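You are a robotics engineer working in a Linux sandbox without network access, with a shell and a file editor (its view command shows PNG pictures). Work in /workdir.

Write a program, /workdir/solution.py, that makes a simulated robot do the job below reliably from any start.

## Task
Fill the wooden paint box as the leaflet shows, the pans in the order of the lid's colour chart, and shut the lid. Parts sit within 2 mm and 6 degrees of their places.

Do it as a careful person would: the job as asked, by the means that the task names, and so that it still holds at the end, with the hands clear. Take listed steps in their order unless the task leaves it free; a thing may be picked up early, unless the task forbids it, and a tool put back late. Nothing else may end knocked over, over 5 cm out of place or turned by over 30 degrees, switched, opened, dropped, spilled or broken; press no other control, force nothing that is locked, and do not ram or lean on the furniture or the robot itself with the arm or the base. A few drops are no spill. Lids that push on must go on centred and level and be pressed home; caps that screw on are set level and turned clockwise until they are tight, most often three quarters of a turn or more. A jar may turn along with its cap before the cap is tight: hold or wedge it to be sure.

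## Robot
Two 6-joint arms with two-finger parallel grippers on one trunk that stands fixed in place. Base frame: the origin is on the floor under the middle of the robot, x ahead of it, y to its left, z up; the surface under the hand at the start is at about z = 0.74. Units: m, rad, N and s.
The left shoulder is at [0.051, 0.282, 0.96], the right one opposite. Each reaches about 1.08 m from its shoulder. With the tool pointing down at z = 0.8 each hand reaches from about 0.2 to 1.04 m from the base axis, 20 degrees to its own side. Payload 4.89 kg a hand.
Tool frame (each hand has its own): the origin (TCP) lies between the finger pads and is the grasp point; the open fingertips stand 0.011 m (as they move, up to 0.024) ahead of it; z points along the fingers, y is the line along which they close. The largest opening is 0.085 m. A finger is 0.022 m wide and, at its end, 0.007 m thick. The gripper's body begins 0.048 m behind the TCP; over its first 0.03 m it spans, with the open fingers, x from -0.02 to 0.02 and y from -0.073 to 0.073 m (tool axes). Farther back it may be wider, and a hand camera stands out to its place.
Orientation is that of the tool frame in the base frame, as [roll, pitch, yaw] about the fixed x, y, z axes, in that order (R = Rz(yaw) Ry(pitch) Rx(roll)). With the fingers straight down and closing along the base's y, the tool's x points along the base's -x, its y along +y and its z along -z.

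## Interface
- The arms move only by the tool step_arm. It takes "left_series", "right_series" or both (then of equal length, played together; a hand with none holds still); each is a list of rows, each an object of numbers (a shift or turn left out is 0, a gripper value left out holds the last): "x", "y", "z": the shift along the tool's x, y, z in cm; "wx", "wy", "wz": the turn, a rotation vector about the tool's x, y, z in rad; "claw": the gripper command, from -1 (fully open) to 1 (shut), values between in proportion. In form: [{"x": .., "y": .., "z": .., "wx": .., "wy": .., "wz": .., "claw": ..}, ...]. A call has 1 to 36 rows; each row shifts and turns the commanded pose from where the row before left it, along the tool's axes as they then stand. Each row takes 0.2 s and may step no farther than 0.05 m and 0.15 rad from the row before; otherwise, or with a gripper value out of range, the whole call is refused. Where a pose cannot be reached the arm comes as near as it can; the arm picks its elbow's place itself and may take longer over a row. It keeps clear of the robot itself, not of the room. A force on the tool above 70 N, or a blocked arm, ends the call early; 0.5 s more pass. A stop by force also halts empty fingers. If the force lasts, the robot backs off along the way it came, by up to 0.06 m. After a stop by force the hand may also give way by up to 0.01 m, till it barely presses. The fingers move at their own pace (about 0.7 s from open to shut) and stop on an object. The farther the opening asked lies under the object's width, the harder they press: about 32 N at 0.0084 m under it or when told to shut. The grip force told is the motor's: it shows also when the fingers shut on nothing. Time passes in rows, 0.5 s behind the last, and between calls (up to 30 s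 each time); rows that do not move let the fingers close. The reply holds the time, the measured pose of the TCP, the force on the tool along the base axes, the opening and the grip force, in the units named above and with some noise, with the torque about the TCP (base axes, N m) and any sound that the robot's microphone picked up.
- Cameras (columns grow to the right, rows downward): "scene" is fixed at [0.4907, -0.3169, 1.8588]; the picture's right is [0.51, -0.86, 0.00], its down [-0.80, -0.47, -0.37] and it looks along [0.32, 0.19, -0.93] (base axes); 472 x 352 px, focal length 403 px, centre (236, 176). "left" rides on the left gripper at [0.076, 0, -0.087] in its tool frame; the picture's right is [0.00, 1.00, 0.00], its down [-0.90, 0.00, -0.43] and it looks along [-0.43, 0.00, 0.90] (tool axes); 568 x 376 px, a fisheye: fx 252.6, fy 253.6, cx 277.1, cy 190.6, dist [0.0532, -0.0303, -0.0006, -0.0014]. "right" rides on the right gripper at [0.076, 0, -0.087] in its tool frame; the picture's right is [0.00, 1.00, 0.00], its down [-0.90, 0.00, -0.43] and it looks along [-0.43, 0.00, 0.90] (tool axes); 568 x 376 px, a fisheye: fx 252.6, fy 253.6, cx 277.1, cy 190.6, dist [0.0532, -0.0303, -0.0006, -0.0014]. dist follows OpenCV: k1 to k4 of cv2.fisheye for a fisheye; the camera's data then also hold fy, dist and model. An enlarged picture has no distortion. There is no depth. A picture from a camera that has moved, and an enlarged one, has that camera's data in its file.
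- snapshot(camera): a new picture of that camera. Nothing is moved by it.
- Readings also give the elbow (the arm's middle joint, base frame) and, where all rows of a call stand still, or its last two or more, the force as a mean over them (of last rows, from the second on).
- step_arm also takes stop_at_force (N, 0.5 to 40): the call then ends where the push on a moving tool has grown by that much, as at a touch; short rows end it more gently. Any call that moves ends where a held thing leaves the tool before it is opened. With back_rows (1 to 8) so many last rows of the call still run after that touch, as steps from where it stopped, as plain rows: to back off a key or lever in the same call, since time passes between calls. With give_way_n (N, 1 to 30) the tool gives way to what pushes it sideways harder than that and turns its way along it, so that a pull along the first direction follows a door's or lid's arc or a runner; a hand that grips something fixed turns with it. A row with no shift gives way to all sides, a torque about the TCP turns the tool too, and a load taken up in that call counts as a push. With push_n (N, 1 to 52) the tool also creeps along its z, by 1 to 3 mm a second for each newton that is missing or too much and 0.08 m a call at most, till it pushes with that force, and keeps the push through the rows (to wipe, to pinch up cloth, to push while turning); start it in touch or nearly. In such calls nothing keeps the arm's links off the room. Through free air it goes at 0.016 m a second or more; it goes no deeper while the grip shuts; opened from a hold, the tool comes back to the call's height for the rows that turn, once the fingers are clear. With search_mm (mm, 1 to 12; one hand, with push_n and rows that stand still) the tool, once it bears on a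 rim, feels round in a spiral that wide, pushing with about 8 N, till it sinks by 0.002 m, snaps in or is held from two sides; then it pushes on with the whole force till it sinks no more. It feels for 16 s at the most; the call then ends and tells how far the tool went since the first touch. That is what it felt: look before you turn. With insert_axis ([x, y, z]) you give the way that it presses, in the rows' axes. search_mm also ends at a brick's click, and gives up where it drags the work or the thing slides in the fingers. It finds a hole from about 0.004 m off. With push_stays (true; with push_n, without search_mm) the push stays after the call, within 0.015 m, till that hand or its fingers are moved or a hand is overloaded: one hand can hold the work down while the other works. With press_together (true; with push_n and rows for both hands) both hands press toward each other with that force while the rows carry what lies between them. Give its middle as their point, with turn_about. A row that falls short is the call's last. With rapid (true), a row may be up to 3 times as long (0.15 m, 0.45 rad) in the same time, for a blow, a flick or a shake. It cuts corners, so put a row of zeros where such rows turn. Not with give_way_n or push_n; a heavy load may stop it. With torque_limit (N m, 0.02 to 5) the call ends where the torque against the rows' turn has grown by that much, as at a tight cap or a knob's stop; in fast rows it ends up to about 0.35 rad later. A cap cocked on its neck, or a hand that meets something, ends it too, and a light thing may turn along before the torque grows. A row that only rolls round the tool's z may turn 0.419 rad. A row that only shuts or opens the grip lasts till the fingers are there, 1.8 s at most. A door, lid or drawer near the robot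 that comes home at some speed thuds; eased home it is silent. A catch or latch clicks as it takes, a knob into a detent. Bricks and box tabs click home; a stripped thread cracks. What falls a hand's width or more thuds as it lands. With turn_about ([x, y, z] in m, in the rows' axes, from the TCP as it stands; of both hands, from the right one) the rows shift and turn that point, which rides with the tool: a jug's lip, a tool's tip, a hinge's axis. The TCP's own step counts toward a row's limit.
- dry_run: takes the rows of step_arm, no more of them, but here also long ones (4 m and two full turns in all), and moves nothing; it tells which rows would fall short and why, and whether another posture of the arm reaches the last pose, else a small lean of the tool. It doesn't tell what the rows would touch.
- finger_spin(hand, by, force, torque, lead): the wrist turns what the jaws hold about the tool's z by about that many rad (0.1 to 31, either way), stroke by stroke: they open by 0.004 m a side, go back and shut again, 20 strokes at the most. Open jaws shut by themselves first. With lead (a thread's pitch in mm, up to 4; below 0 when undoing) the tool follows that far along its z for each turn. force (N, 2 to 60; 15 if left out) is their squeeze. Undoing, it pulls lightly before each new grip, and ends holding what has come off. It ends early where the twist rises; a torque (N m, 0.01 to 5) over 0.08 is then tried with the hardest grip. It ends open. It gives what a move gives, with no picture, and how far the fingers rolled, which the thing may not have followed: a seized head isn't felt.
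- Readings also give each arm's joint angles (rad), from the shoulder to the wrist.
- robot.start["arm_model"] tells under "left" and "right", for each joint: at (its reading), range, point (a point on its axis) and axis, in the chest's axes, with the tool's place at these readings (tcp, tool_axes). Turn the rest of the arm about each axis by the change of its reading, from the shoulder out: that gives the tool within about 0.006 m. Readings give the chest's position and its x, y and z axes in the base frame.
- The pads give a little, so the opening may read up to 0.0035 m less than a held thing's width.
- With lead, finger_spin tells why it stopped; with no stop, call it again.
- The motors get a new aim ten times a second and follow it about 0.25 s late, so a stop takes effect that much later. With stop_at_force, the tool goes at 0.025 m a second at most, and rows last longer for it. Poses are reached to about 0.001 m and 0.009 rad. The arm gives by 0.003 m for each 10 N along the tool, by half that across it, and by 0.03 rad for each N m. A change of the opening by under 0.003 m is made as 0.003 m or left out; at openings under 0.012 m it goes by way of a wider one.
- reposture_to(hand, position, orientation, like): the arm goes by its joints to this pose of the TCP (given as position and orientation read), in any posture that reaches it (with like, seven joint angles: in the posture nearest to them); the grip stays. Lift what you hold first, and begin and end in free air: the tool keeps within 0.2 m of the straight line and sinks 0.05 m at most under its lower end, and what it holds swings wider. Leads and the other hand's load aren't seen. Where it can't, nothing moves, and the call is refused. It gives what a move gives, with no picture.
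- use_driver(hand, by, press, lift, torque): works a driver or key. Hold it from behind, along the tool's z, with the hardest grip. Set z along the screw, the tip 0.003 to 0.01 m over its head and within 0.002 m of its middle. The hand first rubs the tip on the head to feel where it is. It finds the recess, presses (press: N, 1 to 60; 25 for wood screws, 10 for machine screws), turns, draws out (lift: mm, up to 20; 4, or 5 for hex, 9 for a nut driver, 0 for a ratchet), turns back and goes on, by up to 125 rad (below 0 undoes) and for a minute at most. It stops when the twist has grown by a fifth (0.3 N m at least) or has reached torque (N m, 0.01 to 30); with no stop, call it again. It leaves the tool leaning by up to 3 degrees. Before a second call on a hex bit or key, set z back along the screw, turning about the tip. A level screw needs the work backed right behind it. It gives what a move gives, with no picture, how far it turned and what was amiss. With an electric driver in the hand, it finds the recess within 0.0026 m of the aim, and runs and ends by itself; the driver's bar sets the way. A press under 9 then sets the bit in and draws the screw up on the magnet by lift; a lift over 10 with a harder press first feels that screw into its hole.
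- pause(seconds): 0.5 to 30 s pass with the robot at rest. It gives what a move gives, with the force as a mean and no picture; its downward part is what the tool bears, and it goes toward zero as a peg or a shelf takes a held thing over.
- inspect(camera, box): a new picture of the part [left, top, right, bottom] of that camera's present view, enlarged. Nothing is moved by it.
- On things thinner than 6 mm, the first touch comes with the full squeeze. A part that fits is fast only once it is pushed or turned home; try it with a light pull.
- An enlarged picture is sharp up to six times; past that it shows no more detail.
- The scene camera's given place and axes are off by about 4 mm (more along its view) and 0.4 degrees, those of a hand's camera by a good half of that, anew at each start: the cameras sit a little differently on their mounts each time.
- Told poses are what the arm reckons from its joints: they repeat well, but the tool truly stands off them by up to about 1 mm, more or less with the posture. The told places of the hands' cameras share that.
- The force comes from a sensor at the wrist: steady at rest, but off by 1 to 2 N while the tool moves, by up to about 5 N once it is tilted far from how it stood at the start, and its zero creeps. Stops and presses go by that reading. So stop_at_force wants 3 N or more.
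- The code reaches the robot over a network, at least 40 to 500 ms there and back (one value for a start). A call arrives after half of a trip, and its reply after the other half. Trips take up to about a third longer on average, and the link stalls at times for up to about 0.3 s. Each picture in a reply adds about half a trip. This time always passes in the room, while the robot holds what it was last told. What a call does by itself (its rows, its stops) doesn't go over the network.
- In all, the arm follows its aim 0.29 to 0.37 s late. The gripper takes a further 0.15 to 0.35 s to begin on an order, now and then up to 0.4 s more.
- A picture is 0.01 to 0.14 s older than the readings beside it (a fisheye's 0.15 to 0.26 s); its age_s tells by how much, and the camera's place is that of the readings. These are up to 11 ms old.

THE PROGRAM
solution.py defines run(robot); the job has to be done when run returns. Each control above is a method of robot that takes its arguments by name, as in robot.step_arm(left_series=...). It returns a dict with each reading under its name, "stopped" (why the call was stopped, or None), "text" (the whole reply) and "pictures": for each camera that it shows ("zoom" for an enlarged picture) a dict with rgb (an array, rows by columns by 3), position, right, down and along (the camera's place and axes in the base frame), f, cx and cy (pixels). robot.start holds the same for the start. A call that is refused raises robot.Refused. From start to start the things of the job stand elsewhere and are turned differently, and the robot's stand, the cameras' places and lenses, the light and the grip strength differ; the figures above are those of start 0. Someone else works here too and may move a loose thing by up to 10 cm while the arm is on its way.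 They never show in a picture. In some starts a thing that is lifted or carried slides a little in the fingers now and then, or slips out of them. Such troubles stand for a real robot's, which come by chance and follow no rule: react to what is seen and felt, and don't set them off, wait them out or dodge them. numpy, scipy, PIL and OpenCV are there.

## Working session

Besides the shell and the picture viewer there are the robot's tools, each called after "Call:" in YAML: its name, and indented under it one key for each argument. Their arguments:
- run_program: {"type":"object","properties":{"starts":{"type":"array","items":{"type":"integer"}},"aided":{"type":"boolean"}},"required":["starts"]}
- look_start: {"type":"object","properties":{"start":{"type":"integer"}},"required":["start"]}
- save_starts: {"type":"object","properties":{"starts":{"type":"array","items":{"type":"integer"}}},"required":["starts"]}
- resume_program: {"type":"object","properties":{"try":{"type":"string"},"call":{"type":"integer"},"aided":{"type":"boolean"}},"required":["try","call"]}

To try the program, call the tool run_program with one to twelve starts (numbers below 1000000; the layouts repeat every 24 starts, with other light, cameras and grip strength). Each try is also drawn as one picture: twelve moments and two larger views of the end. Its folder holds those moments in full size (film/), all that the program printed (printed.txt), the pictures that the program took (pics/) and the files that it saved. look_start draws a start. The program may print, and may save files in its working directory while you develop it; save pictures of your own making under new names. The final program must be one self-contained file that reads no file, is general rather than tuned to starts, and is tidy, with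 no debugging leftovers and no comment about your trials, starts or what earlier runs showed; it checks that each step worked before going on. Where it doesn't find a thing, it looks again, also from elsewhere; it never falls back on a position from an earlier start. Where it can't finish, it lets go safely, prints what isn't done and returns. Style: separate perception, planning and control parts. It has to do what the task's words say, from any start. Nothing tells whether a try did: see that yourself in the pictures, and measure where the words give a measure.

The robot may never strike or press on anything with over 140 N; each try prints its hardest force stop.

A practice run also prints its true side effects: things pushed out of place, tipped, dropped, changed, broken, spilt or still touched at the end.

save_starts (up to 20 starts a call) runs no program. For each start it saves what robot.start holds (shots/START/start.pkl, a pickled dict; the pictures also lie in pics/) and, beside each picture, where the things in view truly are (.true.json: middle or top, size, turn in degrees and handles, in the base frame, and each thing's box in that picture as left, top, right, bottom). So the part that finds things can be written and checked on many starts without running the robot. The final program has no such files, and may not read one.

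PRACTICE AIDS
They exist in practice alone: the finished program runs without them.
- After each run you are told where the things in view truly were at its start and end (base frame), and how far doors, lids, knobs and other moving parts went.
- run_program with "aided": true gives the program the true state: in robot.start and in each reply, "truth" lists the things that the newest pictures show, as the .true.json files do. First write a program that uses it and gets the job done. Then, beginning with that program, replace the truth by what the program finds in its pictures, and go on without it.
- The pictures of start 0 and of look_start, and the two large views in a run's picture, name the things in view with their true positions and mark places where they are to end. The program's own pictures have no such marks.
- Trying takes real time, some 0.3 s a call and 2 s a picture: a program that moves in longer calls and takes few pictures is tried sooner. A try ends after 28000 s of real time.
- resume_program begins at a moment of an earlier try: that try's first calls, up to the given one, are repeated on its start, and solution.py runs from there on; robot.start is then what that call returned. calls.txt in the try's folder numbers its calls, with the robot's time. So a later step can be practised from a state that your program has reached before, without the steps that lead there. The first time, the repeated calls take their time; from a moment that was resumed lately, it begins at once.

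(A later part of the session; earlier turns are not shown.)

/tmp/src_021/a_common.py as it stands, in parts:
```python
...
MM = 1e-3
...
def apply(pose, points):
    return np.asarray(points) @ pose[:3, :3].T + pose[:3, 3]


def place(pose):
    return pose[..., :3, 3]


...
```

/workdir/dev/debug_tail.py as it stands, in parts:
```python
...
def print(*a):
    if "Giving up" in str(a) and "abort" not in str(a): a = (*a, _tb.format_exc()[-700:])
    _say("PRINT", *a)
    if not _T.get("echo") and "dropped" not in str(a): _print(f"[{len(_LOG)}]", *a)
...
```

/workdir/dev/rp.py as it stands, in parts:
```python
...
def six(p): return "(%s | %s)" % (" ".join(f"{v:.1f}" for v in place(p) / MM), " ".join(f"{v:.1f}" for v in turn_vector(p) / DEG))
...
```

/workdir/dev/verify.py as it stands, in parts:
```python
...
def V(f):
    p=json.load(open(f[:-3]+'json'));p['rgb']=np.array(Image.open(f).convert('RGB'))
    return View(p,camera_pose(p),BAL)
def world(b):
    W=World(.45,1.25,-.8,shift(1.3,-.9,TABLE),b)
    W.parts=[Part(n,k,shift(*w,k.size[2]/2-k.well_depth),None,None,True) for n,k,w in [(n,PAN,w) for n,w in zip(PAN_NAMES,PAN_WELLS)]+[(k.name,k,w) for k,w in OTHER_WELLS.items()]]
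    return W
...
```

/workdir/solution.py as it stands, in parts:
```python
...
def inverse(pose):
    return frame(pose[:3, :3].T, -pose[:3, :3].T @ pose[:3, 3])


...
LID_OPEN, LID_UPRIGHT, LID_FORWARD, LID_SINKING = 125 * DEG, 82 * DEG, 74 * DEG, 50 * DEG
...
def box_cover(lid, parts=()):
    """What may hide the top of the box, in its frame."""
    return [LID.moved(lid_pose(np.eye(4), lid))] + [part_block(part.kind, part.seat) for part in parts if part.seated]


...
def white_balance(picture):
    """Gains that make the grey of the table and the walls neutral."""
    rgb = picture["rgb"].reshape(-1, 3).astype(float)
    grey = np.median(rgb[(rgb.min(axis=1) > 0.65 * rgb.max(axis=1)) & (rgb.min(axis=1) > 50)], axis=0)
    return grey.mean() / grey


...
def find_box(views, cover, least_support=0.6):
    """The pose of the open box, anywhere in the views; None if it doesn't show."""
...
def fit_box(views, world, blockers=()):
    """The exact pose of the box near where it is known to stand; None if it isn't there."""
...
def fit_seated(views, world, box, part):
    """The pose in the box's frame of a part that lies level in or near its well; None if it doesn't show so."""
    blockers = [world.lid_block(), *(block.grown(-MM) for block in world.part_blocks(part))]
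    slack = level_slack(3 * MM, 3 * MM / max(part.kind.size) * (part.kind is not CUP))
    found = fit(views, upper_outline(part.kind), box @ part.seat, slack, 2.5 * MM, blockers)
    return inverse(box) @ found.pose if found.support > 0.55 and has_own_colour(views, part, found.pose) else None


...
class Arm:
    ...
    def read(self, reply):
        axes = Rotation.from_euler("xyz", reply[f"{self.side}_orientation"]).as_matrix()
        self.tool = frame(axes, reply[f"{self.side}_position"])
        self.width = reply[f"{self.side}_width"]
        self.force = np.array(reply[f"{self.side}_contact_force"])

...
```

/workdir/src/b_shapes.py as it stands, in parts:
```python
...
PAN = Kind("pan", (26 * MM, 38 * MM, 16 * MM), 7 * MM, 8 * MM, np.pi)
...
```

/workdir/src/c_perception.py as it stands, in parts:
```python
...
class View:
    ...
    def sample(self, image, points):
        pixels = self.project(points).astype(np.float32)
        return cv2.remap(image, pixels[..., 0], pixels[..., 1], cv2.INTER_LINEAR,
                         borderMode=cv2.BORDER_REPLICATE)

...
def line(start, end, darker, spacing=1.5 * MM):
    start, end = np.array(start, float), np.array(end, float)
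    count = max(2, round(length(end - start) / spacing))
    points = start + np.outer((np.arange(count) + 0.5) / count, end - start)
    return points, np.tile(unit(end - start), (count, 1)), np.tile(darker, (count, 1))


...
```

Call:
run_program:
  starts: [3024,3025,3026,3027,3028,3029,3030,3031,3032,3033,3034,3035]

```text
start 3024: the program ran to its end; ended at 659 s after 302 calls; force stops 0; side effects: none; picture: runs/036_start3024/film.png
truly, at the start (base frame, m): wooden paint box middle [0.873, -0.013, 0.751], turned 20.0 degrees; large green pan middle [0.679, 0.326, 0.748], turned 79.0 degrees; large red pan middle [0.681, 0.19, 0.748], turned -14.0 degrees; large blue pan middle [0.8, 0.231, 0.748], turned 87.0 degrees; large yellow pan middle [0.887, 0.157, 0.748], turned -62.0 degrees; large black pan middle [0.973, 0.22, 0.748], turned 80.0 degrees; large pink pan middle [0.687, 0.093, 0.748], turned -158.0 degrees; large brown pan middle [0.722, -0.333, 0.748], turned 88.0 degrees; large teal pan middle [0.825, -0.301, 0.748], turned 108.0 degrees; large orange pan middle [0.682, -0.245, 0.748], turned -155.0 degrees; large purple pan middle [0.765, -0.175, 0.748], turned -64.0 degrees; steel water cup middle [0.695, -0.059, 0.751], turned -178.0 degrees; white wax block middle [0.94, 0.341, 0.747], turned -109.0 degrees; travel brush middle [0.909, -0.276, 0.747], turned 153.0 degrees; paint box lid middle [0.824, 0.122, 0.824], turned to 125.0 degrees (shut 0.0, open 125.0)
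truly, at the end (base frame, m): wooden paint box middle [0.873, -0.013, 0.751], turned 20.0 degrees; large green pan middle [0.85, -0.036, 0.763], turned 20.0 degrees; large red pan middle [0.829, 0.022, 0.763], turned 20.0 degrees; large blue pan middle [0.792, -0.058, 0.763], turned -160.0 degrees; large yellow pan middle [0.77, 0.0, 0.763], turned 20.0 degrees; large black pan middle [0.908, -0.015, 0.763], turned -160.0 degrees; large pink pan middle [0.857, 0.032, 0.763], turned -160.0 degrees; large brown pan middle [0.879, -0.026, 0.763], turned -159.0 degrees; large teal pan middle [0.821, -0.047, 0.763], turned -160.0 degrees; large orange pan middle [0.799, 0.011, 0.763], turned -160.0 degrees; large purple pan middle [0.887, 0.043, 0.763], turned 20.0 degrees; steel water cup middle [0.936, 0.058, 0.761], turned -24.0 degrees; white wax block middle [0.956, 0.001, 0.764], turned -160.0 degrees; travel brush middle [0.895, -0.071, 0.765], turned -94.0 degrees
truly, parts that move: paint box lid turns from 0 (shut) to 125 (open) degrees: 125 at the start, -0 to 125 on the way, -0 at the end
Trying again: a part slipped out of the fingers.
Trying again: a part slipped out of the fingers.
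The box is filled and shut.

start 3025: the program ran to its end; ended at 597 s after 305 calls; force stops 0; side effects: none; picture: runs/036_start3025/film.png
truly, at the start (base frame, m): wooden paint box middle [0.803, -0.18, 0.751], turned -87.0 degrees; large green pan middle [0.715, 0.171, 0.748], turned 95.0 degrees; large red pan middle [1.009, -0.075, 0.748], turned -83.0 degrees; large blue pan middle [0.654, -0.151, 0.748], turned -173.0 degrees; large yellow pan middle [0.667, 0.016, 0.748], turned -84.0 degrees; large black pan middle [0.628, -0.067, 0.748], turned 13.0 degrees; large pink pan middle [0.755, -0.009, 0.748], turned -113.0 degrees; large brown pan middle [0.58, -0.198, 0.748], turned 5.0 degrees; large teal pan middle [0.612, -0.456, 0.748], turned -35.0 degrees; large orange pan middle [0.644, -0.28, 0.748], turned 112.0 degrees; large purple pan middle [0.896, -0.426, 0.748], turned 103.0 degrees; steel water cup middle [0.712, -0.435, 0.751], turned -39.0 degrees; white wax block middle [0.782, 0.068, 0.747], turned 175.0 degrees; travel brush middle [0.809, -0.417, 0.747], turned 177.0 degrees; paint box lid middle [0.947, -0.172, 0.824], turned to 125.0 degrees (shut 0.0, open 125.0)
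truly, at the end (base frame, m): wooden paint box middle [0.803, -0.18, 0.751], turned -87.0 degrees; large green pan middle [0.787, -0.151, 0.763], turned 93.0 degrees; large red pan middle [0.849, -0.147, 0.763], turned -87.0 degrees; large blue pan middle [0.784, -0.089, 0.763], turned -87.0 degrees; large yellow pan middle [0.846, -0.085, 0.763], turned -87.0 degrees; large black pan middle [0.79, -0.213, 0.763], turned 93.0 degrees; large pink pan middle [0.85, -0.178, 0.763], turned -87.0 degrees; large brown pan middle [0.789, -0.181, 0.763], turned 93.0 degrees; large teal pan middle [0.785, -0.119, 0.763], turned 93.0 degrees; large orange pan middle [0.848, -0.116, 0.763], turned -87.0 degrees; large purple pan middle [0.852, -0.209, 0.763], turned -87.0 degrees; steel water cup middle [0.853, -0.26, 0.761], turned -21.0 degrees; white wax block middle [0.793, -0.264, 0.764], turned 93.0 degrees; travel brush middle [0.74, -0.183, 0.765], turned 159.0 degrees
truly, parts that move: paint box lid turns from 0 (shut) to 125 (open) degrees: 125 at the start, -0 to 125 on the way, -0 at the end
Trying again: a part slipped out of the fingers.
Trying again: a part slipped out of the fingers.
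The box is filled and shut.

start 3026: the program ran to its end; ended at 622 s after 292 calls; force stops 0; side effects: none; picture: runs/036_start3026/film.png
truly, at the start (base frame, m): wooden paint box middle [0.88, -0.119, 0.751], turned -16.0 degrees; large green pan middle [0.822, 0.097, 0.748], turned -105.0 degrees; large red pan middle [0.693, -0.249, 0.748], turned 57.0 degrees; large blue pan middle [0.638, 0.201, 0.748], turned -119.0 degrees; large yellow pan middle [0.715, 0.221, 0.748], turned 152.0 degrees; large black pan middle [0.661, -0.034, 0.748], turned -149.0 degrees; large pink pan middle [0.657, 0.119, 0.748], turned 138.0 degrees; large brown pan middle [0.611, -0.274, 0.748], turned -47.0 degrees; large teal pan middle [0.635, -0.198, 0.748], turned -167.0 degrees; large orange pan middle [0.689, -0.318, 0.748], turned -79.0 degrees; large purple pan middle [0.577, -0.363, 0.748], turned -12.0 degrees; steel water cup middle [0.77, -0.414, 0.751], turned -163.0 degrees; white wax block middle [0.917, 0.12, 0.747], turned 39.0 degrees; travel brush middle [0.861, -0.403, 0.747], turned 151.0 degrees; paint box lid middle [0.92, 0.02, 0.824], turned to 125.0 degrees (shut 0.0, open 125.0)
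truly, at the end (base frame, m): wooden paint box middle [0.876, -0.128, 0.751], turned -15.0 degrees; large green pan middle [0.843, -0.134, 0.763], turned -15.0 degrees; large red pan middle [0.86, -0.074, 0.763], turned -15.0 degrees; large blue pan middle [0.784, -0.117, 0.763], turned 164.0 degrees; large yellow pan middle [0.801, -0.058, 0.763], turned 165.0 degrees; large black pan middle [0.903, -0.15, 0.763], turned 165.0 degrees; large pink pan middle [0.89, -0.082, 0.763], turned 165.0 degrees; large brown pan middle [0.874, -0.141, 0.763], turned -15.0 degrees; large teal pan middle [0.814, -0.126, 0.763], turned 165.0 degrees; large orange pan middle [0.83, -0.066, 0.763], turned 165.0 degrees; large purple pan middle [0.92, -0.09, 0.763], turned -15.0 degrees; steel water cup middle [0.968, -0.106, 0.761], turned -105.0 degrees; white wax block middle [0.953, -0.164, 0.764], turned -16.0 degrees; travel brush middle [0.86, -0.188, 0.765], turned -130.0 degrees
truly, parts that move: paint box lid turns from 0 (shut) to 125 (open) degrees: 125 at the start, -0 to 125 on the way, -0 at the end
Trying again: the orange pan isn't where it was.
Trying again: a part slipped out of the fingers.
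The box is filled and shut.

start 3027: the program ran to its end; ended at 635 s after 281 calls; force stops 0; side effects: none; picture: runs/036_start3027/film.png
truly, at the start (base frame, m): wooden paint box middle [0.687, 0.058, 0.751], turned 5.0 degrees; large green pan middle [0.793, 0.221, 0.748], turned 49.0 degrees; large red pan middle [0.659, 0.232, 0.748], turned -144.0 degrees; large blue pan middle [0.793, 0.308, 0.748], turned -145.0 degrees; large yellow pan middle [0.621, 0.392, 0.748], turned 96.0 degrees; large black pan middle [0.874, 0.375, 0.748], turned -13.0 degrees; large pink pan middle [1.021, 0.225, 0.748], turned -9.0 degrees; large brown pan middle [0.978, 0.023, 0.748], turned -170.0 degrees; large teal pan middle [0.641, -0.101, 0.748], turned -110.0 degrees; large orange pan middle [0.859, -0.041, 0.748], turned 176.0 degrees; large purple pan middle [0.753, -0.313, 0.748], turned -22.0 degrees; steel water cup middle [0.651, -0.219, 0.751], turned 113.0 degrees; white wax block middle [0.708, 0.361, 0.747], turned 73.0 degrees; travel brush middle [0.768, -0.172, 0.747], turned 170.0 degrees; paint box lid middle [0.674, 0.202, 0.824], turned to 125.0 degrees (shut 0.0, open 125.0)
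truly, at the end (base frame, m): wooden paint box middle [0.684, 0.056, 0.751], turned 5.0 degrees; large green pan middle [0.656, 0.039, 0.763], turned 5.0 degrees; large red pan middle [0.65, 0.101, 0.763], turned -175.0 degrees; large blue pan middle [0.594, 0.033, 0.763], turned 5.0 degrees; large yellow pan middle [0.588, 0.095, 0.763], turned 5.0 degrees; large black pan middle [0.717, 0.046, 0.763], turned 5.0 degrees; large pink pan middle [0.681, 0.104, 0.763], turned 6.0 degrees; large brown pan middle [0.686, 0.043, 0.763], turned -174.0 degrees; large teal pan middle [0.624, 0.036, 0.763], turned -174.0 degrees; large orange pan middle [0.619, 0.098, 0.763], turned -175.0 degrees; large purple pan middle [0.711, 0.107, 0.763], turned 6.0 degrees; steel water cup middle [0.763, 0.11, 0.761], turned -165.0 degrees; white wax block middle [0.768, 0.051, 0.764], turned -175.0 degrees; travel brush middle [0.69, -0.005, 0.765], turned -109.0 degrees
truly, parts that move: paint box lid turns from 0 (shut) to 125 (open) degrees: 125 at the start, -0 to 125 on the way, -0 at the end
The box is filled and shut.

start 3028: the program ran to its end; ended at 727 s after 300 calls; force stops 0; side effects: none; picture: runs/036_start3028/film.png
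truly, at the start (base frame, m): wooden paint box middle [0.882, -0.095, 0.751], turned 3.0 degrees; large green pan middle [0.57, 0.205, 0.748], turned -79.0 degrees; large red pan middle [0.779, 0.063, 0.748], turned 82.0 degrees; large blue pan middle [0.639, 0.155, 0.748], turned -96.0 degrees; large black pan middle [0.815, 0.175, 0.748], turned -145.0 degrees; large pink pan middle [0.687, -0.149, 0.748], turned 147.0 degrees; large brown pan middle [0.72, -0.232, 0.748], turned -180.0 degrees; large teal pan middle [0.551, -0.204, 0.748], turned 35.0 degrees; large orange pan middle [0.624, -0.292, 0.748], turned 22.0 degrees; large purple pan middle [0.781, -0.451, 0.748], turned 51.0 degrees; steel water cup middle [0.705, -0.407, 0.751], turned 95.0 degrees; white wax block middle [0.629, 0.031, 0.747], turned 117.0 degrees; travel brush middle [0.801, -0.297, 0.747], turned 146.0 degrees; paint box lid middle [0.875, 0.049, 0.824], turned to 125.0 degrees (shut 0.0, open 125.0); paint box leaflet middle [1.013, -0.499, 0.873], turned -79.0 degrees
truly, at the end (base frame, m): wooden paint box middle [0.882, -0.095, 0.751], turned 3.0 degrees; large green pan middle [0.854, -0.11, 0.763], turned -177.0 degrees; large red pan middle [0.85, -0.048, 0.763], turned -177.0 degrees; large blue pan middle [0.791, -0.114, 0.763], turned -177.0 degrees; large yellow pan middle [0.788, -0.051, 0.763], turned 3.0 degrees; large black pan middle [0.915, -0.107, 0.763], turned 3.0 degrees; large pink pan middle [0.881, -0.047, 0.763], turned -177.0 degrees; large brown pan middle [0.884, -0.109, 0.763], turned -177.0 degrees; large teal pan middle [0.822, -0.112, 0.763], turned 3.0 degrees; large orange pan middle [0.819, -0.05, 0.763], turned 3.0 degrees; large purple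 pan middle [0.912, -0.045, 0.763], turned 3.0 degrees; steel water cup middle [0.962, -0.045, 0.761], turned 143.0 degrees; white wax block middle [0.966, -0.104, 0.764], turned 3.0 degrees; travel brush middle [0.885, -0.157, 0.765], turned -111.0 degrees
truly, parts that move: paint box lid turns from 0 (shut) to 125 (open) degrees: 125 at the start, -0 to 125 on the way, -0 at the end
The box is filled and shut.

start 3029: the program ran to its end; ended at 541 s after 268 calls; force stops 0; side effects: none; picture: runs/036_start3029/film.png
truly, at the start (base frame, m): wooden paint box middle [0.772, 0.032, 0.751], turned -92.0 degrees; large green pan middle [0.804, 0.349, 0.748], turned 61.0 degrees; large red pan middle [0.756, 0.19, 0.748], turned -24.0 degrees; large blue pan middle [0.794, 0.281, 0.748], turned 36.0 degrees; large yellow pan middle [0.842, 0.201, 0.748], turned 47.0 degrees; large black pan middle [0.551, 0.34, 0.748], turned 31.0 degrees; large pink pan middle [0.702, 0.246, 0.748], turned -103.0 degrees; large brown pan middle [0.614, 0.043, 0.748], turned 53.0 degrees; large teal pan middle [0.656, -0.345, 0.748], turned 177.0 degrees; large orange pan middle [0.692, -0.156, 0.748], turned 109.0 degrees; large purple pan middle [0.778, -0.131, 0.748], turned -2.0 degrees; steel water cup middle [0.751, -0.218, 0.751], turned -80.0 degrees; white wax block middle [0.71, 0.397, 0.747], turned 148.0 degrees; travel brush middle [0.924, -0.138, 0.747], turned 151.0 degrees; paint box lid middle [0.917, 0.026, 0.824], turned to 125.0 degrees (shut 0.0, open 125.0)
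truly, at the end (base frame, m): wooden paint box middle [0.767, 0.032, 0.751], turned -93.0 degrees; large green pan middle [0.754, 0.063, 0.763], turned -93.0 degrees; large red pan middle [0.817, 0.06, 0.763], turned -93.0 degrees; large blue pan middle [0.759, 0.125, 0.763], turned -93.0 degrees; large yellow pan middle [0.82, 0.122, 0.763], turned -93.0 degrees; large black pan middle [0.751, 0.001, 0.763], turned -93.0 degrees; large pink pan middle [0.815, 0.029, 0.763], turned 87.0 degrees; large brown pan middle [0.753, 0.033, 0.763], turned 87.0 degrees; large teal pan middle [0.757, 0.095, 0.763], turned -93.0 degrees; large orange pan middle [0.819, 0.091, 0.763], turned 87.0 degrees; large purple pan middle [0.814, -0.002, 0.763], turned 87.0 degrees; steel water cup middle [0.808, -0.053, 0.761], turned -68.0 degrees; white wax block middle [0.749, -0.049, 0.764], turned 87.0 degrees; travel brush middle [0.704, 0.036, 0.765], turned 153.0 degrees
truly, parts that move: paint box lid turns from 0 (shut) to 125 (open) degrees: 125 at the start, -0 to 125 on the way, -0 at the end
The box is filled and shut.

start 3030: the program ran to its end; ended at 526 s after 257 calls; force stops 0; side effects: none; picture: runs/036_start3030/film.png
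truly, at the start (base frame, m): wooden paint box middle [0.735, -0.062, 0.751], turned 152.0 degrees; large green pan middle [0.933, 0.088, 0.748], turned 66.0 degrees; large red pan middle [0.722, 0.108, 0.748], turned -94.0 degrees; large blue pan middle [0.842, 0.121, 0.748], turned -29.0 degrees; large yellow pan middle [0.886, 0.184, 0.748], turned -153.0 degrees; large black pan middle [0.768, 0.225, 0.748], turned 84.0 degrees; large pink pan middle [0.633, 0.141, 0.748], turned 179.0 degrees; large brown pan middle [0.578, -0.324, 0.748], turned -130.0 degrees; large teal pan middle [0.732, -0.368, 0.748], turned -120.0 degrees; large orange pan middle [0.534, -0.197, 0.748], turned 73.0 degrees; large purple pan middle [0.891, -0.262, 0.748], turned -117.0 degrees; steel water cup middle [0.76, -0.292, 0.751], turned 89.0 degrees; white wax block middle [0.539, 0.237, 0.747], turned -178.0 degrees; travel brush middle [0.822, -0.301, 0.747], turned 158.0 degrees; paint box lid middle [0.668, -0.19, 0.824], turned to 125.0 degrees (shut 0.0, open 125.0)
truly, at the end (base frame, m): wooden paint box middle [0.73, -0.067, 0.751], turned 153.0 degrees; large blue pan middle [0.819, -0.095, 0.763], turned -27.0 degrees; large yellow pan middle [0.791, -0.151, 0.763], turned 153.0 degrees; large teal pan middle [0.791, -0.082, 0.763], turned 153.0 degrees; large orange pan middle [0.764, -0.137, 0.763], turned -27.0 degrees; white wax block middle [0.662, -0.018, 0.764], turned 153.0 degrees; travel brush middle [0.757, -0.012, 0.765], turned 39.0 degrees
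truly, parts that move: paint box lid turns from 0 (shut) to 125 (open) degrees: 125 at the start, -0 to 125 on the way, -0 at the end
The box is filled and shut.

start 3031: the program ran to its end; ended at 599 s after 303 calls; force stops 0; side effects: none; picture: runs/036_start3031/film.png
truly, at the start (base frame, m): wooden paint box middle [0.78, 0.008, 0.751], turned 0.0 degrees; large green pan middle [0.853, -0.129, 0.748], turned -48.0 degrees; large red pan middle [0.771, 0.209, 0.748], turned 36.0 degrees; large blue pan middle [0.829, 0.272, 0.748], turned 40.0 degrees; large yellow pan middle [0.943, -0.009, 0.748], turned -92.0 degrees; large black pan middle [0.933, 0.146, 0.748], turned -103.0 degrees; large pink pan middle [0.576, 0.219, 0.748], turned -101.0 degrees; large brown pan middle [0.623, -0.119, 0.748], turned -91.0 degrees; large teal pan middle [0.696, -0.202, 0.748], turned 144.0 degrees; large orange pan middle [0.824, -0.334, 0.748], turned 31.0 degrees; large purple pan middle [0.852, -0.439, 0.748], turned -47.0 degrees; steel water cup middle [0.695, -0.34, 0.751], turned -59.0 degrees; white wax block middle [0.847, -0.223, 0.747], turned 10.0 degrees; travel brush middle [0.942, -0.268, 0.747], turned 157.0 degrees; paint box lid middle [0.781, 0.153, 0.824], turned to 125.0 degrees (shut 0.0, open 125.0)
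truly, at the end (base frame, m): wooden paint box middle [0.78, 0.006, 0.751], turned -1.0 degrees; large green pan middle [0.75, -0.007, 0.763], turned -1.0 degrees; large red pan middle [0.751, 0.055, 0.763], turned -1.0 degrees; large blue pan middle [0.688, -0.007, 0.763], turned 179.0 degrees; large yellow pan middle [0.688, 0.056, 0.763], turned 180.0 degrees; large black pan middle [0.812, -0.008, 0.763], turned 179.0 degrees; large pink pan middle [0.782, 0.055, 0.763], turned 179.0 degrees; large brown pan middle [0.781, -0.008, 0.763], turned -1.0 degrees; large teal pan middle [0.718, -0.007, 0.763], turned 179.0 degrees; large orange pan middle [0.72, 0.055, 0.763], turned -1.0 degrees; large purple pan middle [0.812, 0.054, 0.763], turned -1.0 degrees; steel water cup middle [0.863, 0.051, 0.761], turned 2.0 degrees; white wax block middle [0.862, -0.009, 0.764], turned -1.0 degrees; travel brush middle [0.779, -0.056, 0.765], turned -115.0 degrees
truly, parts that move: paint box lid turns from 0 (shut) to 125 (open) degrees: 125 at the start, -0 to 125 on the way, -0 at the end
Trying again: a part slipped out of the fingers.
The box is filled and shut.

start 3032: the program ran to its end; ended at 537 s after 270 calls; force stops 0; side effects: none; picture: runs/036_start3032/film.png
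truly, at the start (base frame, m): wooden paint box middle [0.845, -0.084, 0.751], turned 10.0 degrees; large green pan middle [0.614, 0.166, 0.748], turned -21.0 degrees; large red pan middle [0.569, -0.118, 0.748], turned 158.0 degrees; large blue pan middle [0.737, 0.09, 0.748], turned -84.0 degrees; large yellow pan middle [0.563, 0.249, 0.748], turned 129.0 degrees; large black pan middle [0.555, 0.033, 0.748], turned -176.0 degrees; large pink pan middle [0.886, 0.169, 0.748], turned 32.0 degrees; large brown pan middle [0.711, -0.305, 0.748], turned 60.0 degrees; large teal pan middle [0.657, -0.423, 0.748], turned -152.0 degrees; large orange pan middle [0.61, -0.359, 0.748], turned -45.0 degrees; large purple pan middle [0.647, -0.071, 0.748], turned 29.0 degrees; steel water cup middle [0.725, -0.232, 0.751], turned -158.0 degrees; white wax block middle [0.824, 0.197, 0.747], turned 35.0 degrees; travel brush middle [0.813, -0.327, 0.747], turned 172.0 degrees; paint box lid middle [0.821, 0.059, 0.824], turned to 125.0 degrees (shut 0.0, open 125.0); paint box leaflet middle [1.02, -0.539, 0.873], turned -92.0 degrees
truly, at the end (base frame, m): wooden paint box middle [0.842, -0.088, 0.751], turned 9.0 degrees; large green pan middle [0.814, -0.106, 0.763], turned 9.0 degrees; large red pan middle [0.805, -0.045, 0.763], turned -171.0 degrees; large blue pan middle [0.753, -0.116, 0.763], turned 9.0 degrees; large yellow pan middle [0.743, -0.055, 0.763], turned -171.0 degrees; large black pan middle [0.876, -0.097, 0.763], turned -171.0 degrees; large pink pan middle [0.835, -0.04, 0.763], turned -171.0 degrees; large brown pan middle [0.845, -0.102, 0.763], turned 9.0 degrees; large teal pan middle [0.784, -0.111, 0.763], turned 9.0 degrees; large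 orange pan middle [0.774, -0.05, 0.763], turned 9.0 degrees; large purple pan middle [0.866, -0.035, 0.763], turned 9.0 degrees; steel water cup middle [0.916, -0.031, 0.761], turned -89.0 degrees; white wax block middle [0.926, -0.089, 0.764], turned 10.0 degrees; travel brush middle [0.851, -0.15, 0.765], turned -106.0 degrees
truly, parts that move: paint box lid turns from 0 (shut) to 125 (open) degrees: 125 at the start, -0 to 125 on the way, -0 at the end
Trying again: the teal pan isn't where it was.
The box is filled and shut.

start 3033: the program ran to its end; ended at 533 s after 265 calls; force stops 0; side effects: none; picture: runs/036_start3033/film.png
truly, at the start (base frame, m): wooden paint box middle [0.78, -0.019, 0.751], turned -102.0 degrees; large green pan middle [0.786, 0.183, 0.748], turned 175.0 degrees; large red pan middle [0.667, 0.15, 0.748], turned 14.0 degrees; large blue pan middle [0.837, 0.315, 0.748], turned -148.0 degrees; large yellow pan middle [0.603, -0.002, 0.748], turned 128.0 degrees; large black pan middle [0.563, 0.217, 0.748], turned -36.0 degrees; large pink pan middle [0.968, 0.208, 0.748], turned 70.0 degrees; large brown pan middle [0.712, -0.352, 0.748], turned 143.0 degrees; large teal pan middle [0.622, -0.161, 0.748], turned 170.0 degrees; large orange pan middle [0.761, -0.254, 0.748], turned -133.0 degrees; large purple pan middle [0.881, -0.247, 0.748], turned 92.0 degrees; steel water cup middle [0.808, -0.411, 0.751], turned -26.0 degrees; white wax block middle [0.689, 0.299, 0.747], turned 125.0 degrees; travel brush middle [0.809, -0.273, 0.747], turned 152.0 degrees; paint box lid middle [0.921, -0.05, 0.824], turned to 125.0 degrees (shut 0.0, open 125.0)
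truly, at the end (base frame, m): wooden paint box middle [0.779, -0.019, 0.751], turned -102.0 degrees; large green pan middle [0.771, 0.013, 0.763], turned 78.0 degrees; large red pan middle [0.832, 0.0, 0.763], turned 78.0 degrees; large blue pan middle [0.785, 0.073, 0.763], turned 77.0 degrees; large yellow pan middle [0.845, 0.06, 0.763], turned 77.0 degrees; large black pan middle [0.758, -0.048, 0.763], turned -102.0 degrees; large pink pan middle [0.825, -0.03, 0.763], turned 78.0 degrees; large brown pan middle [0.765, -0.018, 0.763], turned -102.0 degrees; large teal pan middle [0.778, 0.043, 0.763], turned -102.0 degrees; large orange pan middle [0.838, 0.03, 0.763], turned -103.0 degrees; large purple pan middle [0.819, -0.06, 0.763], turned 78.0 degrees; steel water cup middle [0.806, -0.11, 0.761], turned -8.0 degrees; white wax block middle [0.748, -0.097, 0.764], turned 78.0 degrees; travel brush middle [0.718, -0.007, 0.765], turned 143.0 degrees
truly, parts that move: paint box lid turns from 0 (shut) to 125 (open) degrees: 125 at the start, -0 to 125 on the way, -0 at the end
The box is filled and shut.

start 3034: the program ran to its end; ended at 661 s after 311 calls; force stops 0; side effects: none; picture: runs/036_start3034/film.png
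truly, at the start (base frame, m): wooden paint box middle [0.913, 0.057, 0.751], turned -9.0 degrees; large green pan middle [0.712, -0.035, 0.748], turned 154.0 degrees; large red pan middle [0.689, 0.173, 0.748], turned -52.0 degrees; large blue pan middle [0.911, 0.207, 0.748], turned 77.0 degrees; large yellow pan middle [0.564, 0.052, 0.748], turned -136.0 degrees; large black pan middle [0.8, 0.256, 0.748], turned -132.0 degrees; large pink pan middle [0.675, 0.261, 0.748], turned -159.0 degrees; large brown pan middle [0.755, -0.275, 0.748], turned -84.0 degrees; large teal pan middle [0.579, -0.035, 0.748], turned 120.0 degrees; large orange pan middle [0.616, -0.214, 0.748], turned -151.0 degrees; large purple pan middle [0.634, 0.022, 0.748], turned -108.0 degrees; steel water cup middle [0.75, -0.143, 0.751], turned 148.0 degrees; white wax block middle [0.61, -0.092, 0.747], turned -10.0 degrees; travel brush middle [0.848, -0.184, 0.747], turned 137.0 degrees; paint box lid middle [0.936, 0.199, 0.824], turned to 125.0 degrees (shut 0.0, open 125.0)
truly, at the end (base frame, m): wooden paint box middle [0.909, 0.056, 0.751], turned -9.0 degrees; large green pan middle [0.878, 0.047, 0.763], turned 170.0 degrees; large red pan middle [0.887, 0.108, 0.763], turned -10.0 degrees; large blue pan middle [0.816, 0.057, 0.763], turned 171.0 degrees; large yellow pan middle [0.826, 0.118, 0.763], turned 171.0 degrees; large black pan middle [0.938, 0.038, 0.763], turned 171.0 degrees; large pink pan middle [0.918, 0.103, 0.763], turned 171.0 degrees; large brown pan middle [0.908, 0.042, 0.763], turned -9.0 degrees; large teal pan middle [0.847, 0.052, 0.763], turned 171.0 degrees; large orange pan middle [0.857, 0.113, 0.763], turned 171.0 degrees; large purple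 pan middle [0.948, 0.098, 0.763], turned -9.0 degrees; steel water cup middle [0.998, 0.089, 0.761], turned 144.0 degrees; white wax block middle [0.989, 0.03, 0.764], turned -9.0 degrees; travel brush middle [0.899, -0.005, 0.765], turned -124.0 degrees
truly, parts that move: paint box lid turns from 0 (shut) to 125 (open) degrees: 125 at the start, -0 to 125 on the way, -0 at the end
Trying again: a part slipped out of the fingers.
The box is filled and shut.

start 3035: the program ran to its end; ended at 843 s after 328 calls; force stops 0; side effects: none; picture: runs/036_start3035/film.png
truly, at the start (base frame, m): wooden paint box middle [0.747, -0.164, 0.751], turned -80.0 degrees; large green pan middle [0.649, 0.181, 0.748], turned -78.0 degrees; large red pan middle [0.875, 0.014, 0.748], turned -105.0 degrees; large blue pan middle [0.82, 0.076, 0.748], turned 78.0 degrees; large yellow pan middle [0.96, -0.035, 0.748], turned -68.0 degrees; large black pan middle [0.909, 0.084, 0.748], turned 1.0 degrees; large pink pan middle [0.855, 0.189, 0.748], turned -50.0 degrees; large orange pan middle [0.864, -0.524, 0.748], turned 7.0 degrees; large purple pan middle [0.754, -0.37, 0.748], turned 7.0 degrees; steel water cup middle [0.711, -0.448, 0.751], turned -64.0 degrees; white wax block middle [1.034, 0.035, 0.747], turned -22.0 degrees; travel brush middle [0.909, -0.379, 0.747], turned 174.0 degrees; paint box lid middle [0.889, -0.139, 0.824], turned to 125.0 degrees (shut 0.0, open 125.0)
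truly, at the end (base frame, m): wooden paint box middle [0.747, -0.164, 0.751], turned -80.0 degrees; large green pan middle [0.728, -0.137, 0.763], turned -80.0 degrees; large red pan middle [0.789, -0.126, 0.763], turned -80.0 degrees; large blue pan middle [0.717, -0.076, 0.763], turned 100.0 degrees; large yellow pan middle [0.778, -0.065, 0.763], turned -80.0 degrees; large black pan middle [0.739, -0.198, 0.763], turned -80.0 degrees; large pink pan middle [0.794, -0.157, 0.763], turned -80.0 degrees; large brown pan middle [0.733, -0.168, 0.763], turned -80.0 degrees; large teal pan middle [0.723, -0.106, 0.763], turned 100.0 degrees; large orange pan middle [0.784, -0.095, 0.763], turned 100.0 degrees; large purple pan middle [0.8, -0.187, 0.763], turned -80.0 degrees; steel water cup middle [0.806, -0.238, 0.761], turned -39.0 degrees; white wax block middle [0.748, -0.248, 0.764], turned -80.0 degrees; travel brush middle [0.685, -0.174, 0.765], turned 166.0 degrees
truly, parts that move: paint box lid turns from 0 (shut) to 125 (open) degrees: 125 at the start, -0 to 125 on the way, -0 at the end
The box is filled and shut.
```

```bash
cd /workdir && export OMP_NUM_THREADS=1 OPENBLAS_NUM_THREADS=1 && cmp solution.py dev/solution_035.py && echo same && python dev/verify.py 036
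```

```text
same
036_start3024 brush (0.1 0.1 0.0 | 0.0 -0.0 0.0) (0.2 0.3 0.0 | 0.0 -0.0 -0.3) | 12 others, max 1.2 mm 0.6 deg
036_start3025 brush (0.5 -0.6 0.0 | 0.0 0.0 -0.0) (-0.5 -0.0 0.0 | 0.0 -0.0 -0.4) | 12 others, max 0.6 mm 0.3 deg
036_start3026 brush (0.4 0.1 0.0 | -0.0 -0.0 0.2) (0.1 0.4 0.0 | 0.0 -0.0 0.0) | 12 others, max 0.5 mm 0.9 deg
036_start3027 brush (0.6 0.1 0.0 | 0.0 -0.0 0.2) (0.2 0.6 0.0 | -0.0 0.0 -0.0) | 12 others, max 1.1 mm 0.6 deg
036_start3028 brush (-0.7 -0.0 0.0 | -0.0 -0.0 0.1) (-0.2 0.4 -0.0 | -0.0 -0.0 -0.4) | 12 others, max 0.7 mm 0.5 deg
036_start3029 brush (0.2 -0.8 0.0 | 0.0 0.0 0.4) (0.7 0.0 -0.0 | 0.0 -0.0 -0.1) | 12 others, max 1.1 mm 0.7 deg
036_start3030 brush (0.0 0.5 0.0 | 0.0 0.0 0.1) (0.7 0.9 -0.0 | -0.0 -0.0 0.0) | 12 others, max 1.1 mm 1.3 deg
036_start3031 brush (0.2 -0.4 0.0 | -0.0 -0.0 -0.0) (-0.4 0.1 0.0 | 0.0 0.0 -0.3) | 12 others, max 0.6 mm 0.4 deg
036_start3032 brush (0.0 -0.3 0.0 | 0.0 -0.0 -0.1) (-0.4 0.4 -0.0 | -0.0 0.0 -0.3) | 12 others, max 0.6 mm 0.4 deg
036_start3033 brush (0.2 0.2 0.0 | 0.0 -0.0 -0.3) (0.7 0.5 -0.0 | 0.0 -0.0 -0.5) | 11 others, max 0.8 mm 0.7 deg
036_start3034 brush (-0.1 0.1 0.0 | -0.0 -0.0 -0.5) (-0.1 0.2 -0.0 | 0.0 -0.0 -0.4) | 12 others, max 1.0 mm 0.5 deg
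036_start3035 brush (0.1 -0.3 0.0 | 0.0 0.0 -0.1) (-0.6 0.4 -0.0 | 0.0 -0.0 -0.4) | 12 others, max 0.8 mm 0.3 deg
```

View /tmp/final.png

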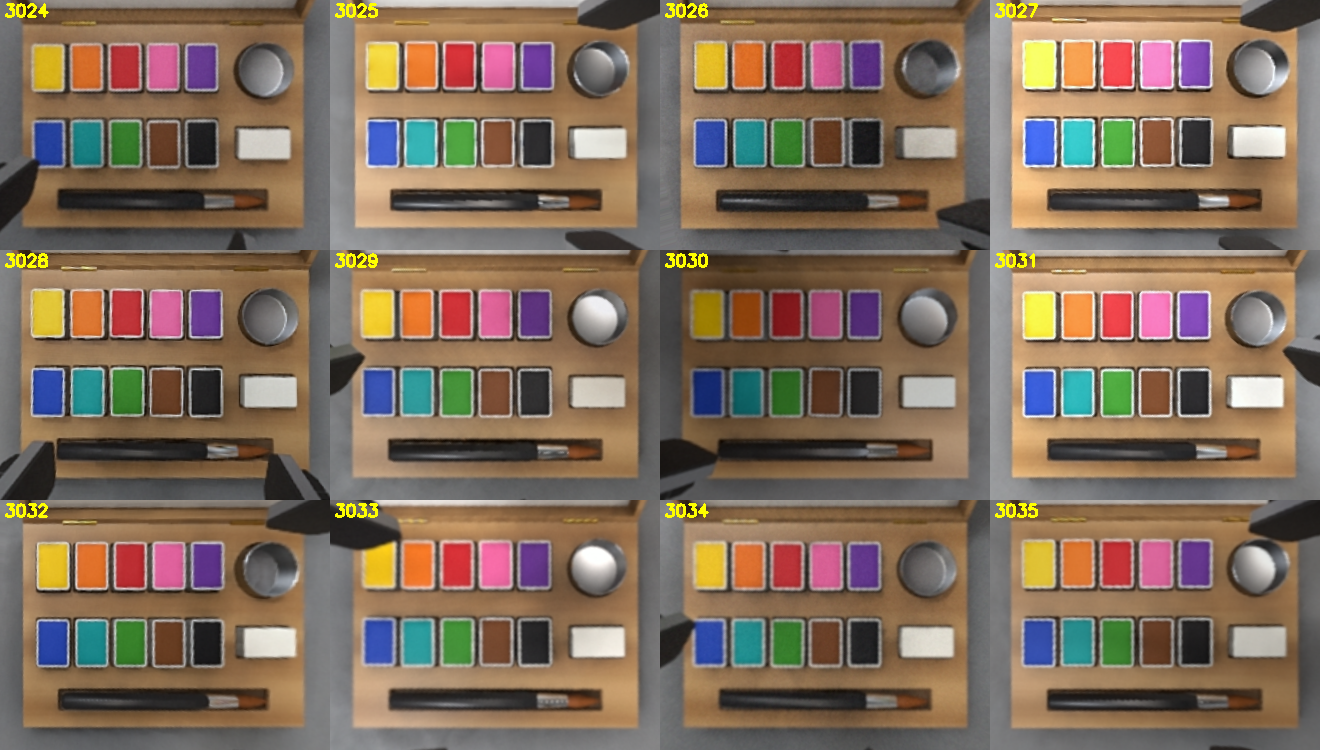

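```bash
cd /workdir && cat dev/verify.py; ls -d */036_start3033 036_start3033 2>/dev/null; cat $(find . -type d -name 036_start3033 | head -1)/printed.txt | tail -40
```

```text
import sys,json; sys.path.insert(0,'/workdir/dev')
from rp import *
def V(f):
    p=json.load(open(f[:-3]+'json'));p['rgb']=np.array(Image.open(f).convert('RGB'))
    return View(p,camera_pose(p),BAL)
def world(b):
    W=World(.45,1.25,-.8,shift(1.3,-.9,TABLE),b)
    W.parts=[Part(n,k,shift(*w,k.size[2]/2-k.well_depth),None,None,True) for n,k,w in [(n,PAN,w) for n,w in zip(PAN_NAMES,PAN_WELLS)]+[(k.name,k,w) for k,w in OTHER_WELLS.items()]]
    return W
ims=[]
for d in sorted(glob.glob('/workdir/runs/'+sys.argv[1]+'_*')):
    A=sorted(glob.glob(d+'/pics/*.png'))
    i=max(i for i in range(2,len(A)) if 'zoom' not in A[i] and 'zoom' in A[i-1] and 'zoom' in A[i-2])
    side=A[i].split('_')[-1]
    BAL=white_balance({'rgb':np.array(Image.open(d+'/pics/000_'+side).convert('RGB'))})
    v=V(A[i]);W=world(None);b=find_box([v],box_cover(LID_OPEN,W.parts),0.4)
    if b is None: print(d,'none');ims.append(cv2.resize(draw(v),(330,250)));continue
    out=[]
    for vs in ([V(g) for g in A[i-2:i]],[v]):
        W.box=b
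        for _ in range(4):
            n=fit_box(vs,W)
            if n is not None: W.box=n
        p=fit_seated(vs,W,W.box,W.parts[-1]);out.append('None' if p is None else six(inverse(W.parts[-1].seat)@p))
    offs=[inverse(q.seat)@p for q in W.parts[:-1] for p in [fit_seated([v],W,W.box,q)] if p is not None]
    print(os.path.basename(d),'brush',*out,'| %d others, max %.1f mm %.1f deg'%(len(offs),max(length(place(o)) for o in offs)/MM,max(length(turn_vector(o)) for o in offs)/DEG))
    xs,ys=np.meshgrid(np.linspace(-.132,.132,330),np.linspace(.1,-.1,250))
    im=v.sample(v.rgb,apply(b,np.dstack([xs,ys,0*xs+.006])))
    im=np.ascontiguousarray(im[...,::-1].clip(0,255).astype(np.uint8));cv2.putText(im,d.split('start')[-1],(4,16),0,.55,(0,255,255),2);ims.append(im)
cv2.imwrite('/tmp/final.png',mont(ims,4))
runs/036_start3033
The box is filled and shut.
```

```bash
cd /workdir && export OMP_NUM_THREADS=1 OPENBLAS_NUM_THREADS=1 && ls runs/036_start3033 && cat > /tmp/v3033.py <<'E'
import sys
src=open('/workdir/dev/verify.py').read().split("ims=[]")[0]
exec(src)
d='/workdir/runs/036_start3033'
A=[a for a in sorted(glob.glob(d+'/pics/*.png')) if 'zoom' not in a and 'scene' not in a]
for f in A[-14:]:
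    side=f.split('_')[-1]
    BAL=white_balance({'rgb':np.array(Image.open(d+'/pics/000_'+side).convert('RGB'))})
    v=V(f);W=world(None);b=find_box([v],box_cover(LID_OPEN,W.parts),0.4)
    if b is None: print(os.path.basename(f),'no box');continue
    W.box=b
    for _ in range(4):
        n=fit_box([v],W)
        if n is not None: W.box=n
    fits={q.name:fit_seated([v],W,W.box,q) for q in W.parts[:-1]}
    q=W.parts[0];p=fits[q.name]
    print(os.path.basename(f),q.name,None if p is None else six(inverse(q.seat)@p),'unmeasured:',[k for k,x in fits.items() if x is None])
E
python /tmp/v3033.py; grep -nE "open\(|np\.load|pickle|truth" solution.py | head
```

```text
calls.txt
film
film.png
pics
printed.txt
solution.py
007_left.png yellow pan None unmeasured: ['yellow pan', 'orange pan', 'red pan', 'pink pan', 'purple pan', 'blue pan', 'teal pan', 'green pan', 'brown pan', 'black pan', 'wax block', 'water cup']
010_left.png yellow pan None unmeasured: ['yellow pan', 'orange pan', 'red pan', 'pink pan', 'purple pan', 'blue pan', 'teal pan', 'green pan', 'brown pan', 'black pan', 'wax block', 'water cup']
012_left.png no box
015_left.png yellow pan None unmeasured: ['yellow pan', 'orange pan', 'red pan', 'pink pan', 'purple pan', 'blue pan', 'teal pan', 'green pan', 'brown pan', 'black pan', 'wax block', 'water cup']
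017_left.png yellow pan None unmeasured: ['yellow pan', 'orange pan', 'red pan', 'pink pan', 'purple pan', 'blue pan', 'teal pan', 'green pan', 'brown pan', 'black pan', 'wax block', 'water cup']
022_right.png yellow pan None unmeasured: ['yellow pan', 'orange pan', 'red pan', 'pink pan', 'purple pan', 'blue pan', 'teal pan', 'green pan', 'brown pan', 'black pan', 'wax block', 'water cup']
024_right.png yellow pan None unmeasured: ['yellow pan', 'orange pan', 'red pan', 'pink pan', 'purple pan', 'blue pan', 'teal pan', 'green pan', 'brown pan', 'black pan', 'wax block']
027_right.png no box
029_right.png no box
032_right.png yellow pan None unmeasured: ['yellow pan', 'orange pan', 'red pan', 'pink pan', 'purple pan', 'blue pan', 'teal pan', 'green pan', 'brown pan', 'black pan', 'wax block']
034_right.png yellow pan None unmeasured: ['yellow pan', 'orange pan', 'red pan', 'pink pan', 'purple pan', 'blue pan', 'teal pan', 'green pan', 'brown pan', 'black pan', 'wax block', 'water cup']
291_right.png yellow pan None unmeasured: ['yellow pan']
294_right.png yellow pan None unmeasured: ['yellow pan', 'blue pan']
301_right.png no box
```

```bash
cd /workdir && export OMP_NUM_THREADS=1 OPENBLAS_NUM_THREADS=1 && ls runs/036_start3033/pics/*.png | tail -16 | xargs -n1 basename | tr '\n' ' ' && cat > /tmp/v3033b.py <<'E'
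src=open('/workdir/dev/verify.py').read().split("ims=[]")[0]
exec(src)
d='/workdir/runs/036_start3033'
ims=[]
for f in ('291_right.png','294_right.png'):
    BAL=white_balance({'rgb':np.array(Image.open(d+'/pics/000_right.png').convert('RGB'))})
    v=V(d+'/pics/'+f);W=world(None);W.box=find_box([v],box_cover(LID_OPEN,W.parts),0.4)
    for _ in range(4):
        n=fit_box([v],W)
        if n is not None: W.box=n
    q=W.parts[0];c=place(q.seat);top=c[2]+PAN.size[2]/2
    k=8
    x0,y0=c[0]-.022,c[1]+.03
    xs,ys=np.meshgrid(x0+np.arange(80*k)/k*MM,y0-np.arange(60*k)/k*MM)
    im=v.sample(v.rgb,apply(W.box,np.dstack([xs,ys,0*xs+top])))
    im=np.ascontiguousarray(im[...,::-1].clip(0,255).astype(np.uint8))
    for p in W.parts[:2]:
        pts=apply(p.seat,np.array([[a*PAN.size[0]/2,b*PAN.size[1]/2,0] for a,b in((1,1),(1,-1),(-1,-1),(-1,1))]))
        px=np.c_[(pts[:,0]-x0)/MM*k,(y0-pts[:,1])/MM*k].round().astype(np.int32)
        cv2.polylines(im,[px],True,(0,255,0),1)
    cv2.line(im,(10,470),(10+2*k,470),(255,255,255),3);cv2.putText(im,'2 mm  '+f,(32,474),0,.5,(255,255,255),1)
    ims.append(im)
cv2.imwrite('/tmp/y3033.png',np.hstack(ims))
E
python /tmp/v3033b.py
```

```text
257_zoom.png 262_zoom.png 264_zoom.png 270_zoom.png 272_zoom.png 273_zoom.png 274_zoom.png 279_zoom.png 281_zoom.png 282_zoom.png 288_zoom.png 289_zoom.png 291_right.png 293_zoom.png 294_right.png 301_right.png 
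```

View /tmp/y3033.png

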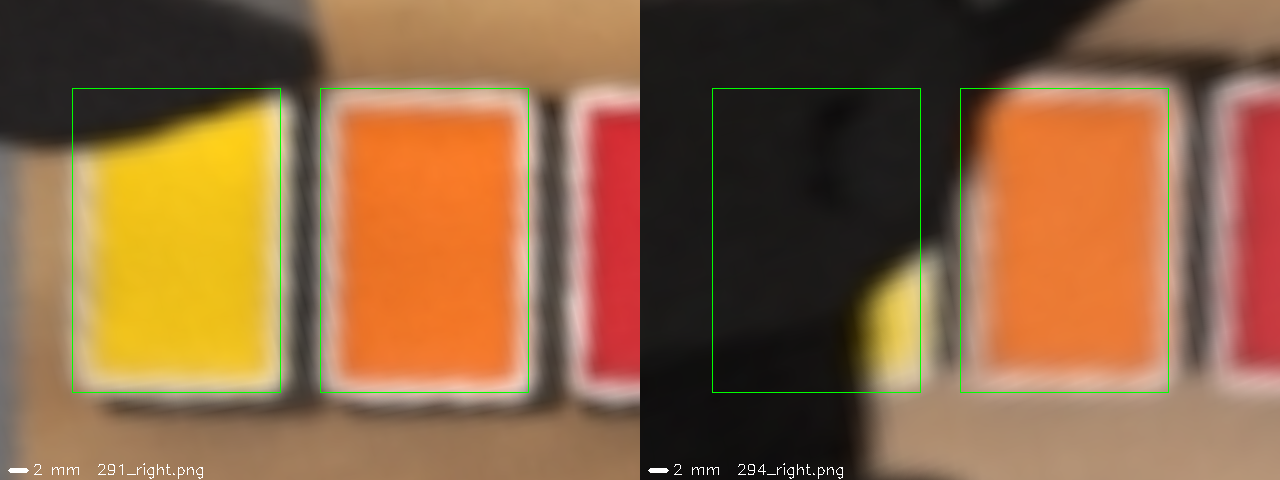

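```bash
cd /workdir && export OMP_NUM_THREADS=1 OPENBLAS_NUM_THREADS=1 && cat > /tmp/v3033c.py <<'E'
src=open('/workdir/dev/verify.py').read().split("ims=[]")[0]
exec(src)
d='/workdir/runs/036_start3033'
BAL=white_balance({'rgb':np.array(Image.open(d+'/pics/000_right.png').convert('RGB'))})
v=V(d+'/pics/291_right.png');W=world(None);W.box=find_box([v],box_cover(LID_OPEN,W.parts),0.4)
for _ in range(4):
    n=fit_box([v],W)
    if n is not None: W.box=n
B=W.box
for f in sorted(glob.glob(d+'/pics/*zoom.png')):
    z=V(f);W.box=B;q=W.parts[0]
    if fit_seated([z],W,B,q) is None: continue
    ok=False
    for _ in range(3):
        n=fit_box([z],W)
        if n is not None: W.box=n;ok=True
    p=fit_seated([z],W,W.box,q)
    print(os.path.basename(f),'box refit' if ok else 'box from 291',None if p is None else six(inverse(q.seat)@p))
E
python /tmp/v3033c.py | tail -15
```

```text
058_zoom.png box from 291 (-2.3 2.0 0.0 | 0.0 -0.0 -1.0)
078_zoom.png box from 291 (0.2 -0.4 -0.0 | -0.0 -0.0 -0.7)
090_zoom.png box from 291 (0.0 -0.5 -0.0 | -0.0 -0.0 -0.7)
096_zoom.png box from 291 (0.3 -0.4 -0.0 | -0.0 -0.0 -0.7)
100_zoom.png box refit (0.0 0.1 -0.0 | -0.0 -0.0 -0.3)
107_zoom.png box refit (0.1 0.1 -0.0 | -0.0 -0.0 -0.3)
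125_zoom.png box from 291 (0.2 -0.7 -0.0 | -0.0 0.0 -0.7)
130_zoom.png box from 291 (-0.0 -0.4 0.0 | -0.0 -0.0 -0.8)
151_zoom.png box refit (-0.1 0.1 -0.0 | -0.0 -0.0 -0.3)
160_zoom.png box from 291 (-2.0 2.9 0.0 | -0.0 -0.0 -1.2)
166_zoom.png box refit (0.0 0.1 0.0 | 0.0 -0.0 -0.7)
178_zoom.png box from 291 (0.4 -1.3 -0.0 | 0.0 -0.0 -0.9)
183_zoom.png box refit (0.0 -0.0 -0.0 | -0.0 -0.0 -0.5)
201_zoom.png box refit (0.0 0.1 0.0 | -0.0 -0.0 -0.7)
245_zoom.png box refit (-0.4 0.6 -0.0 | -0.0 -0.0 -0.6)
```

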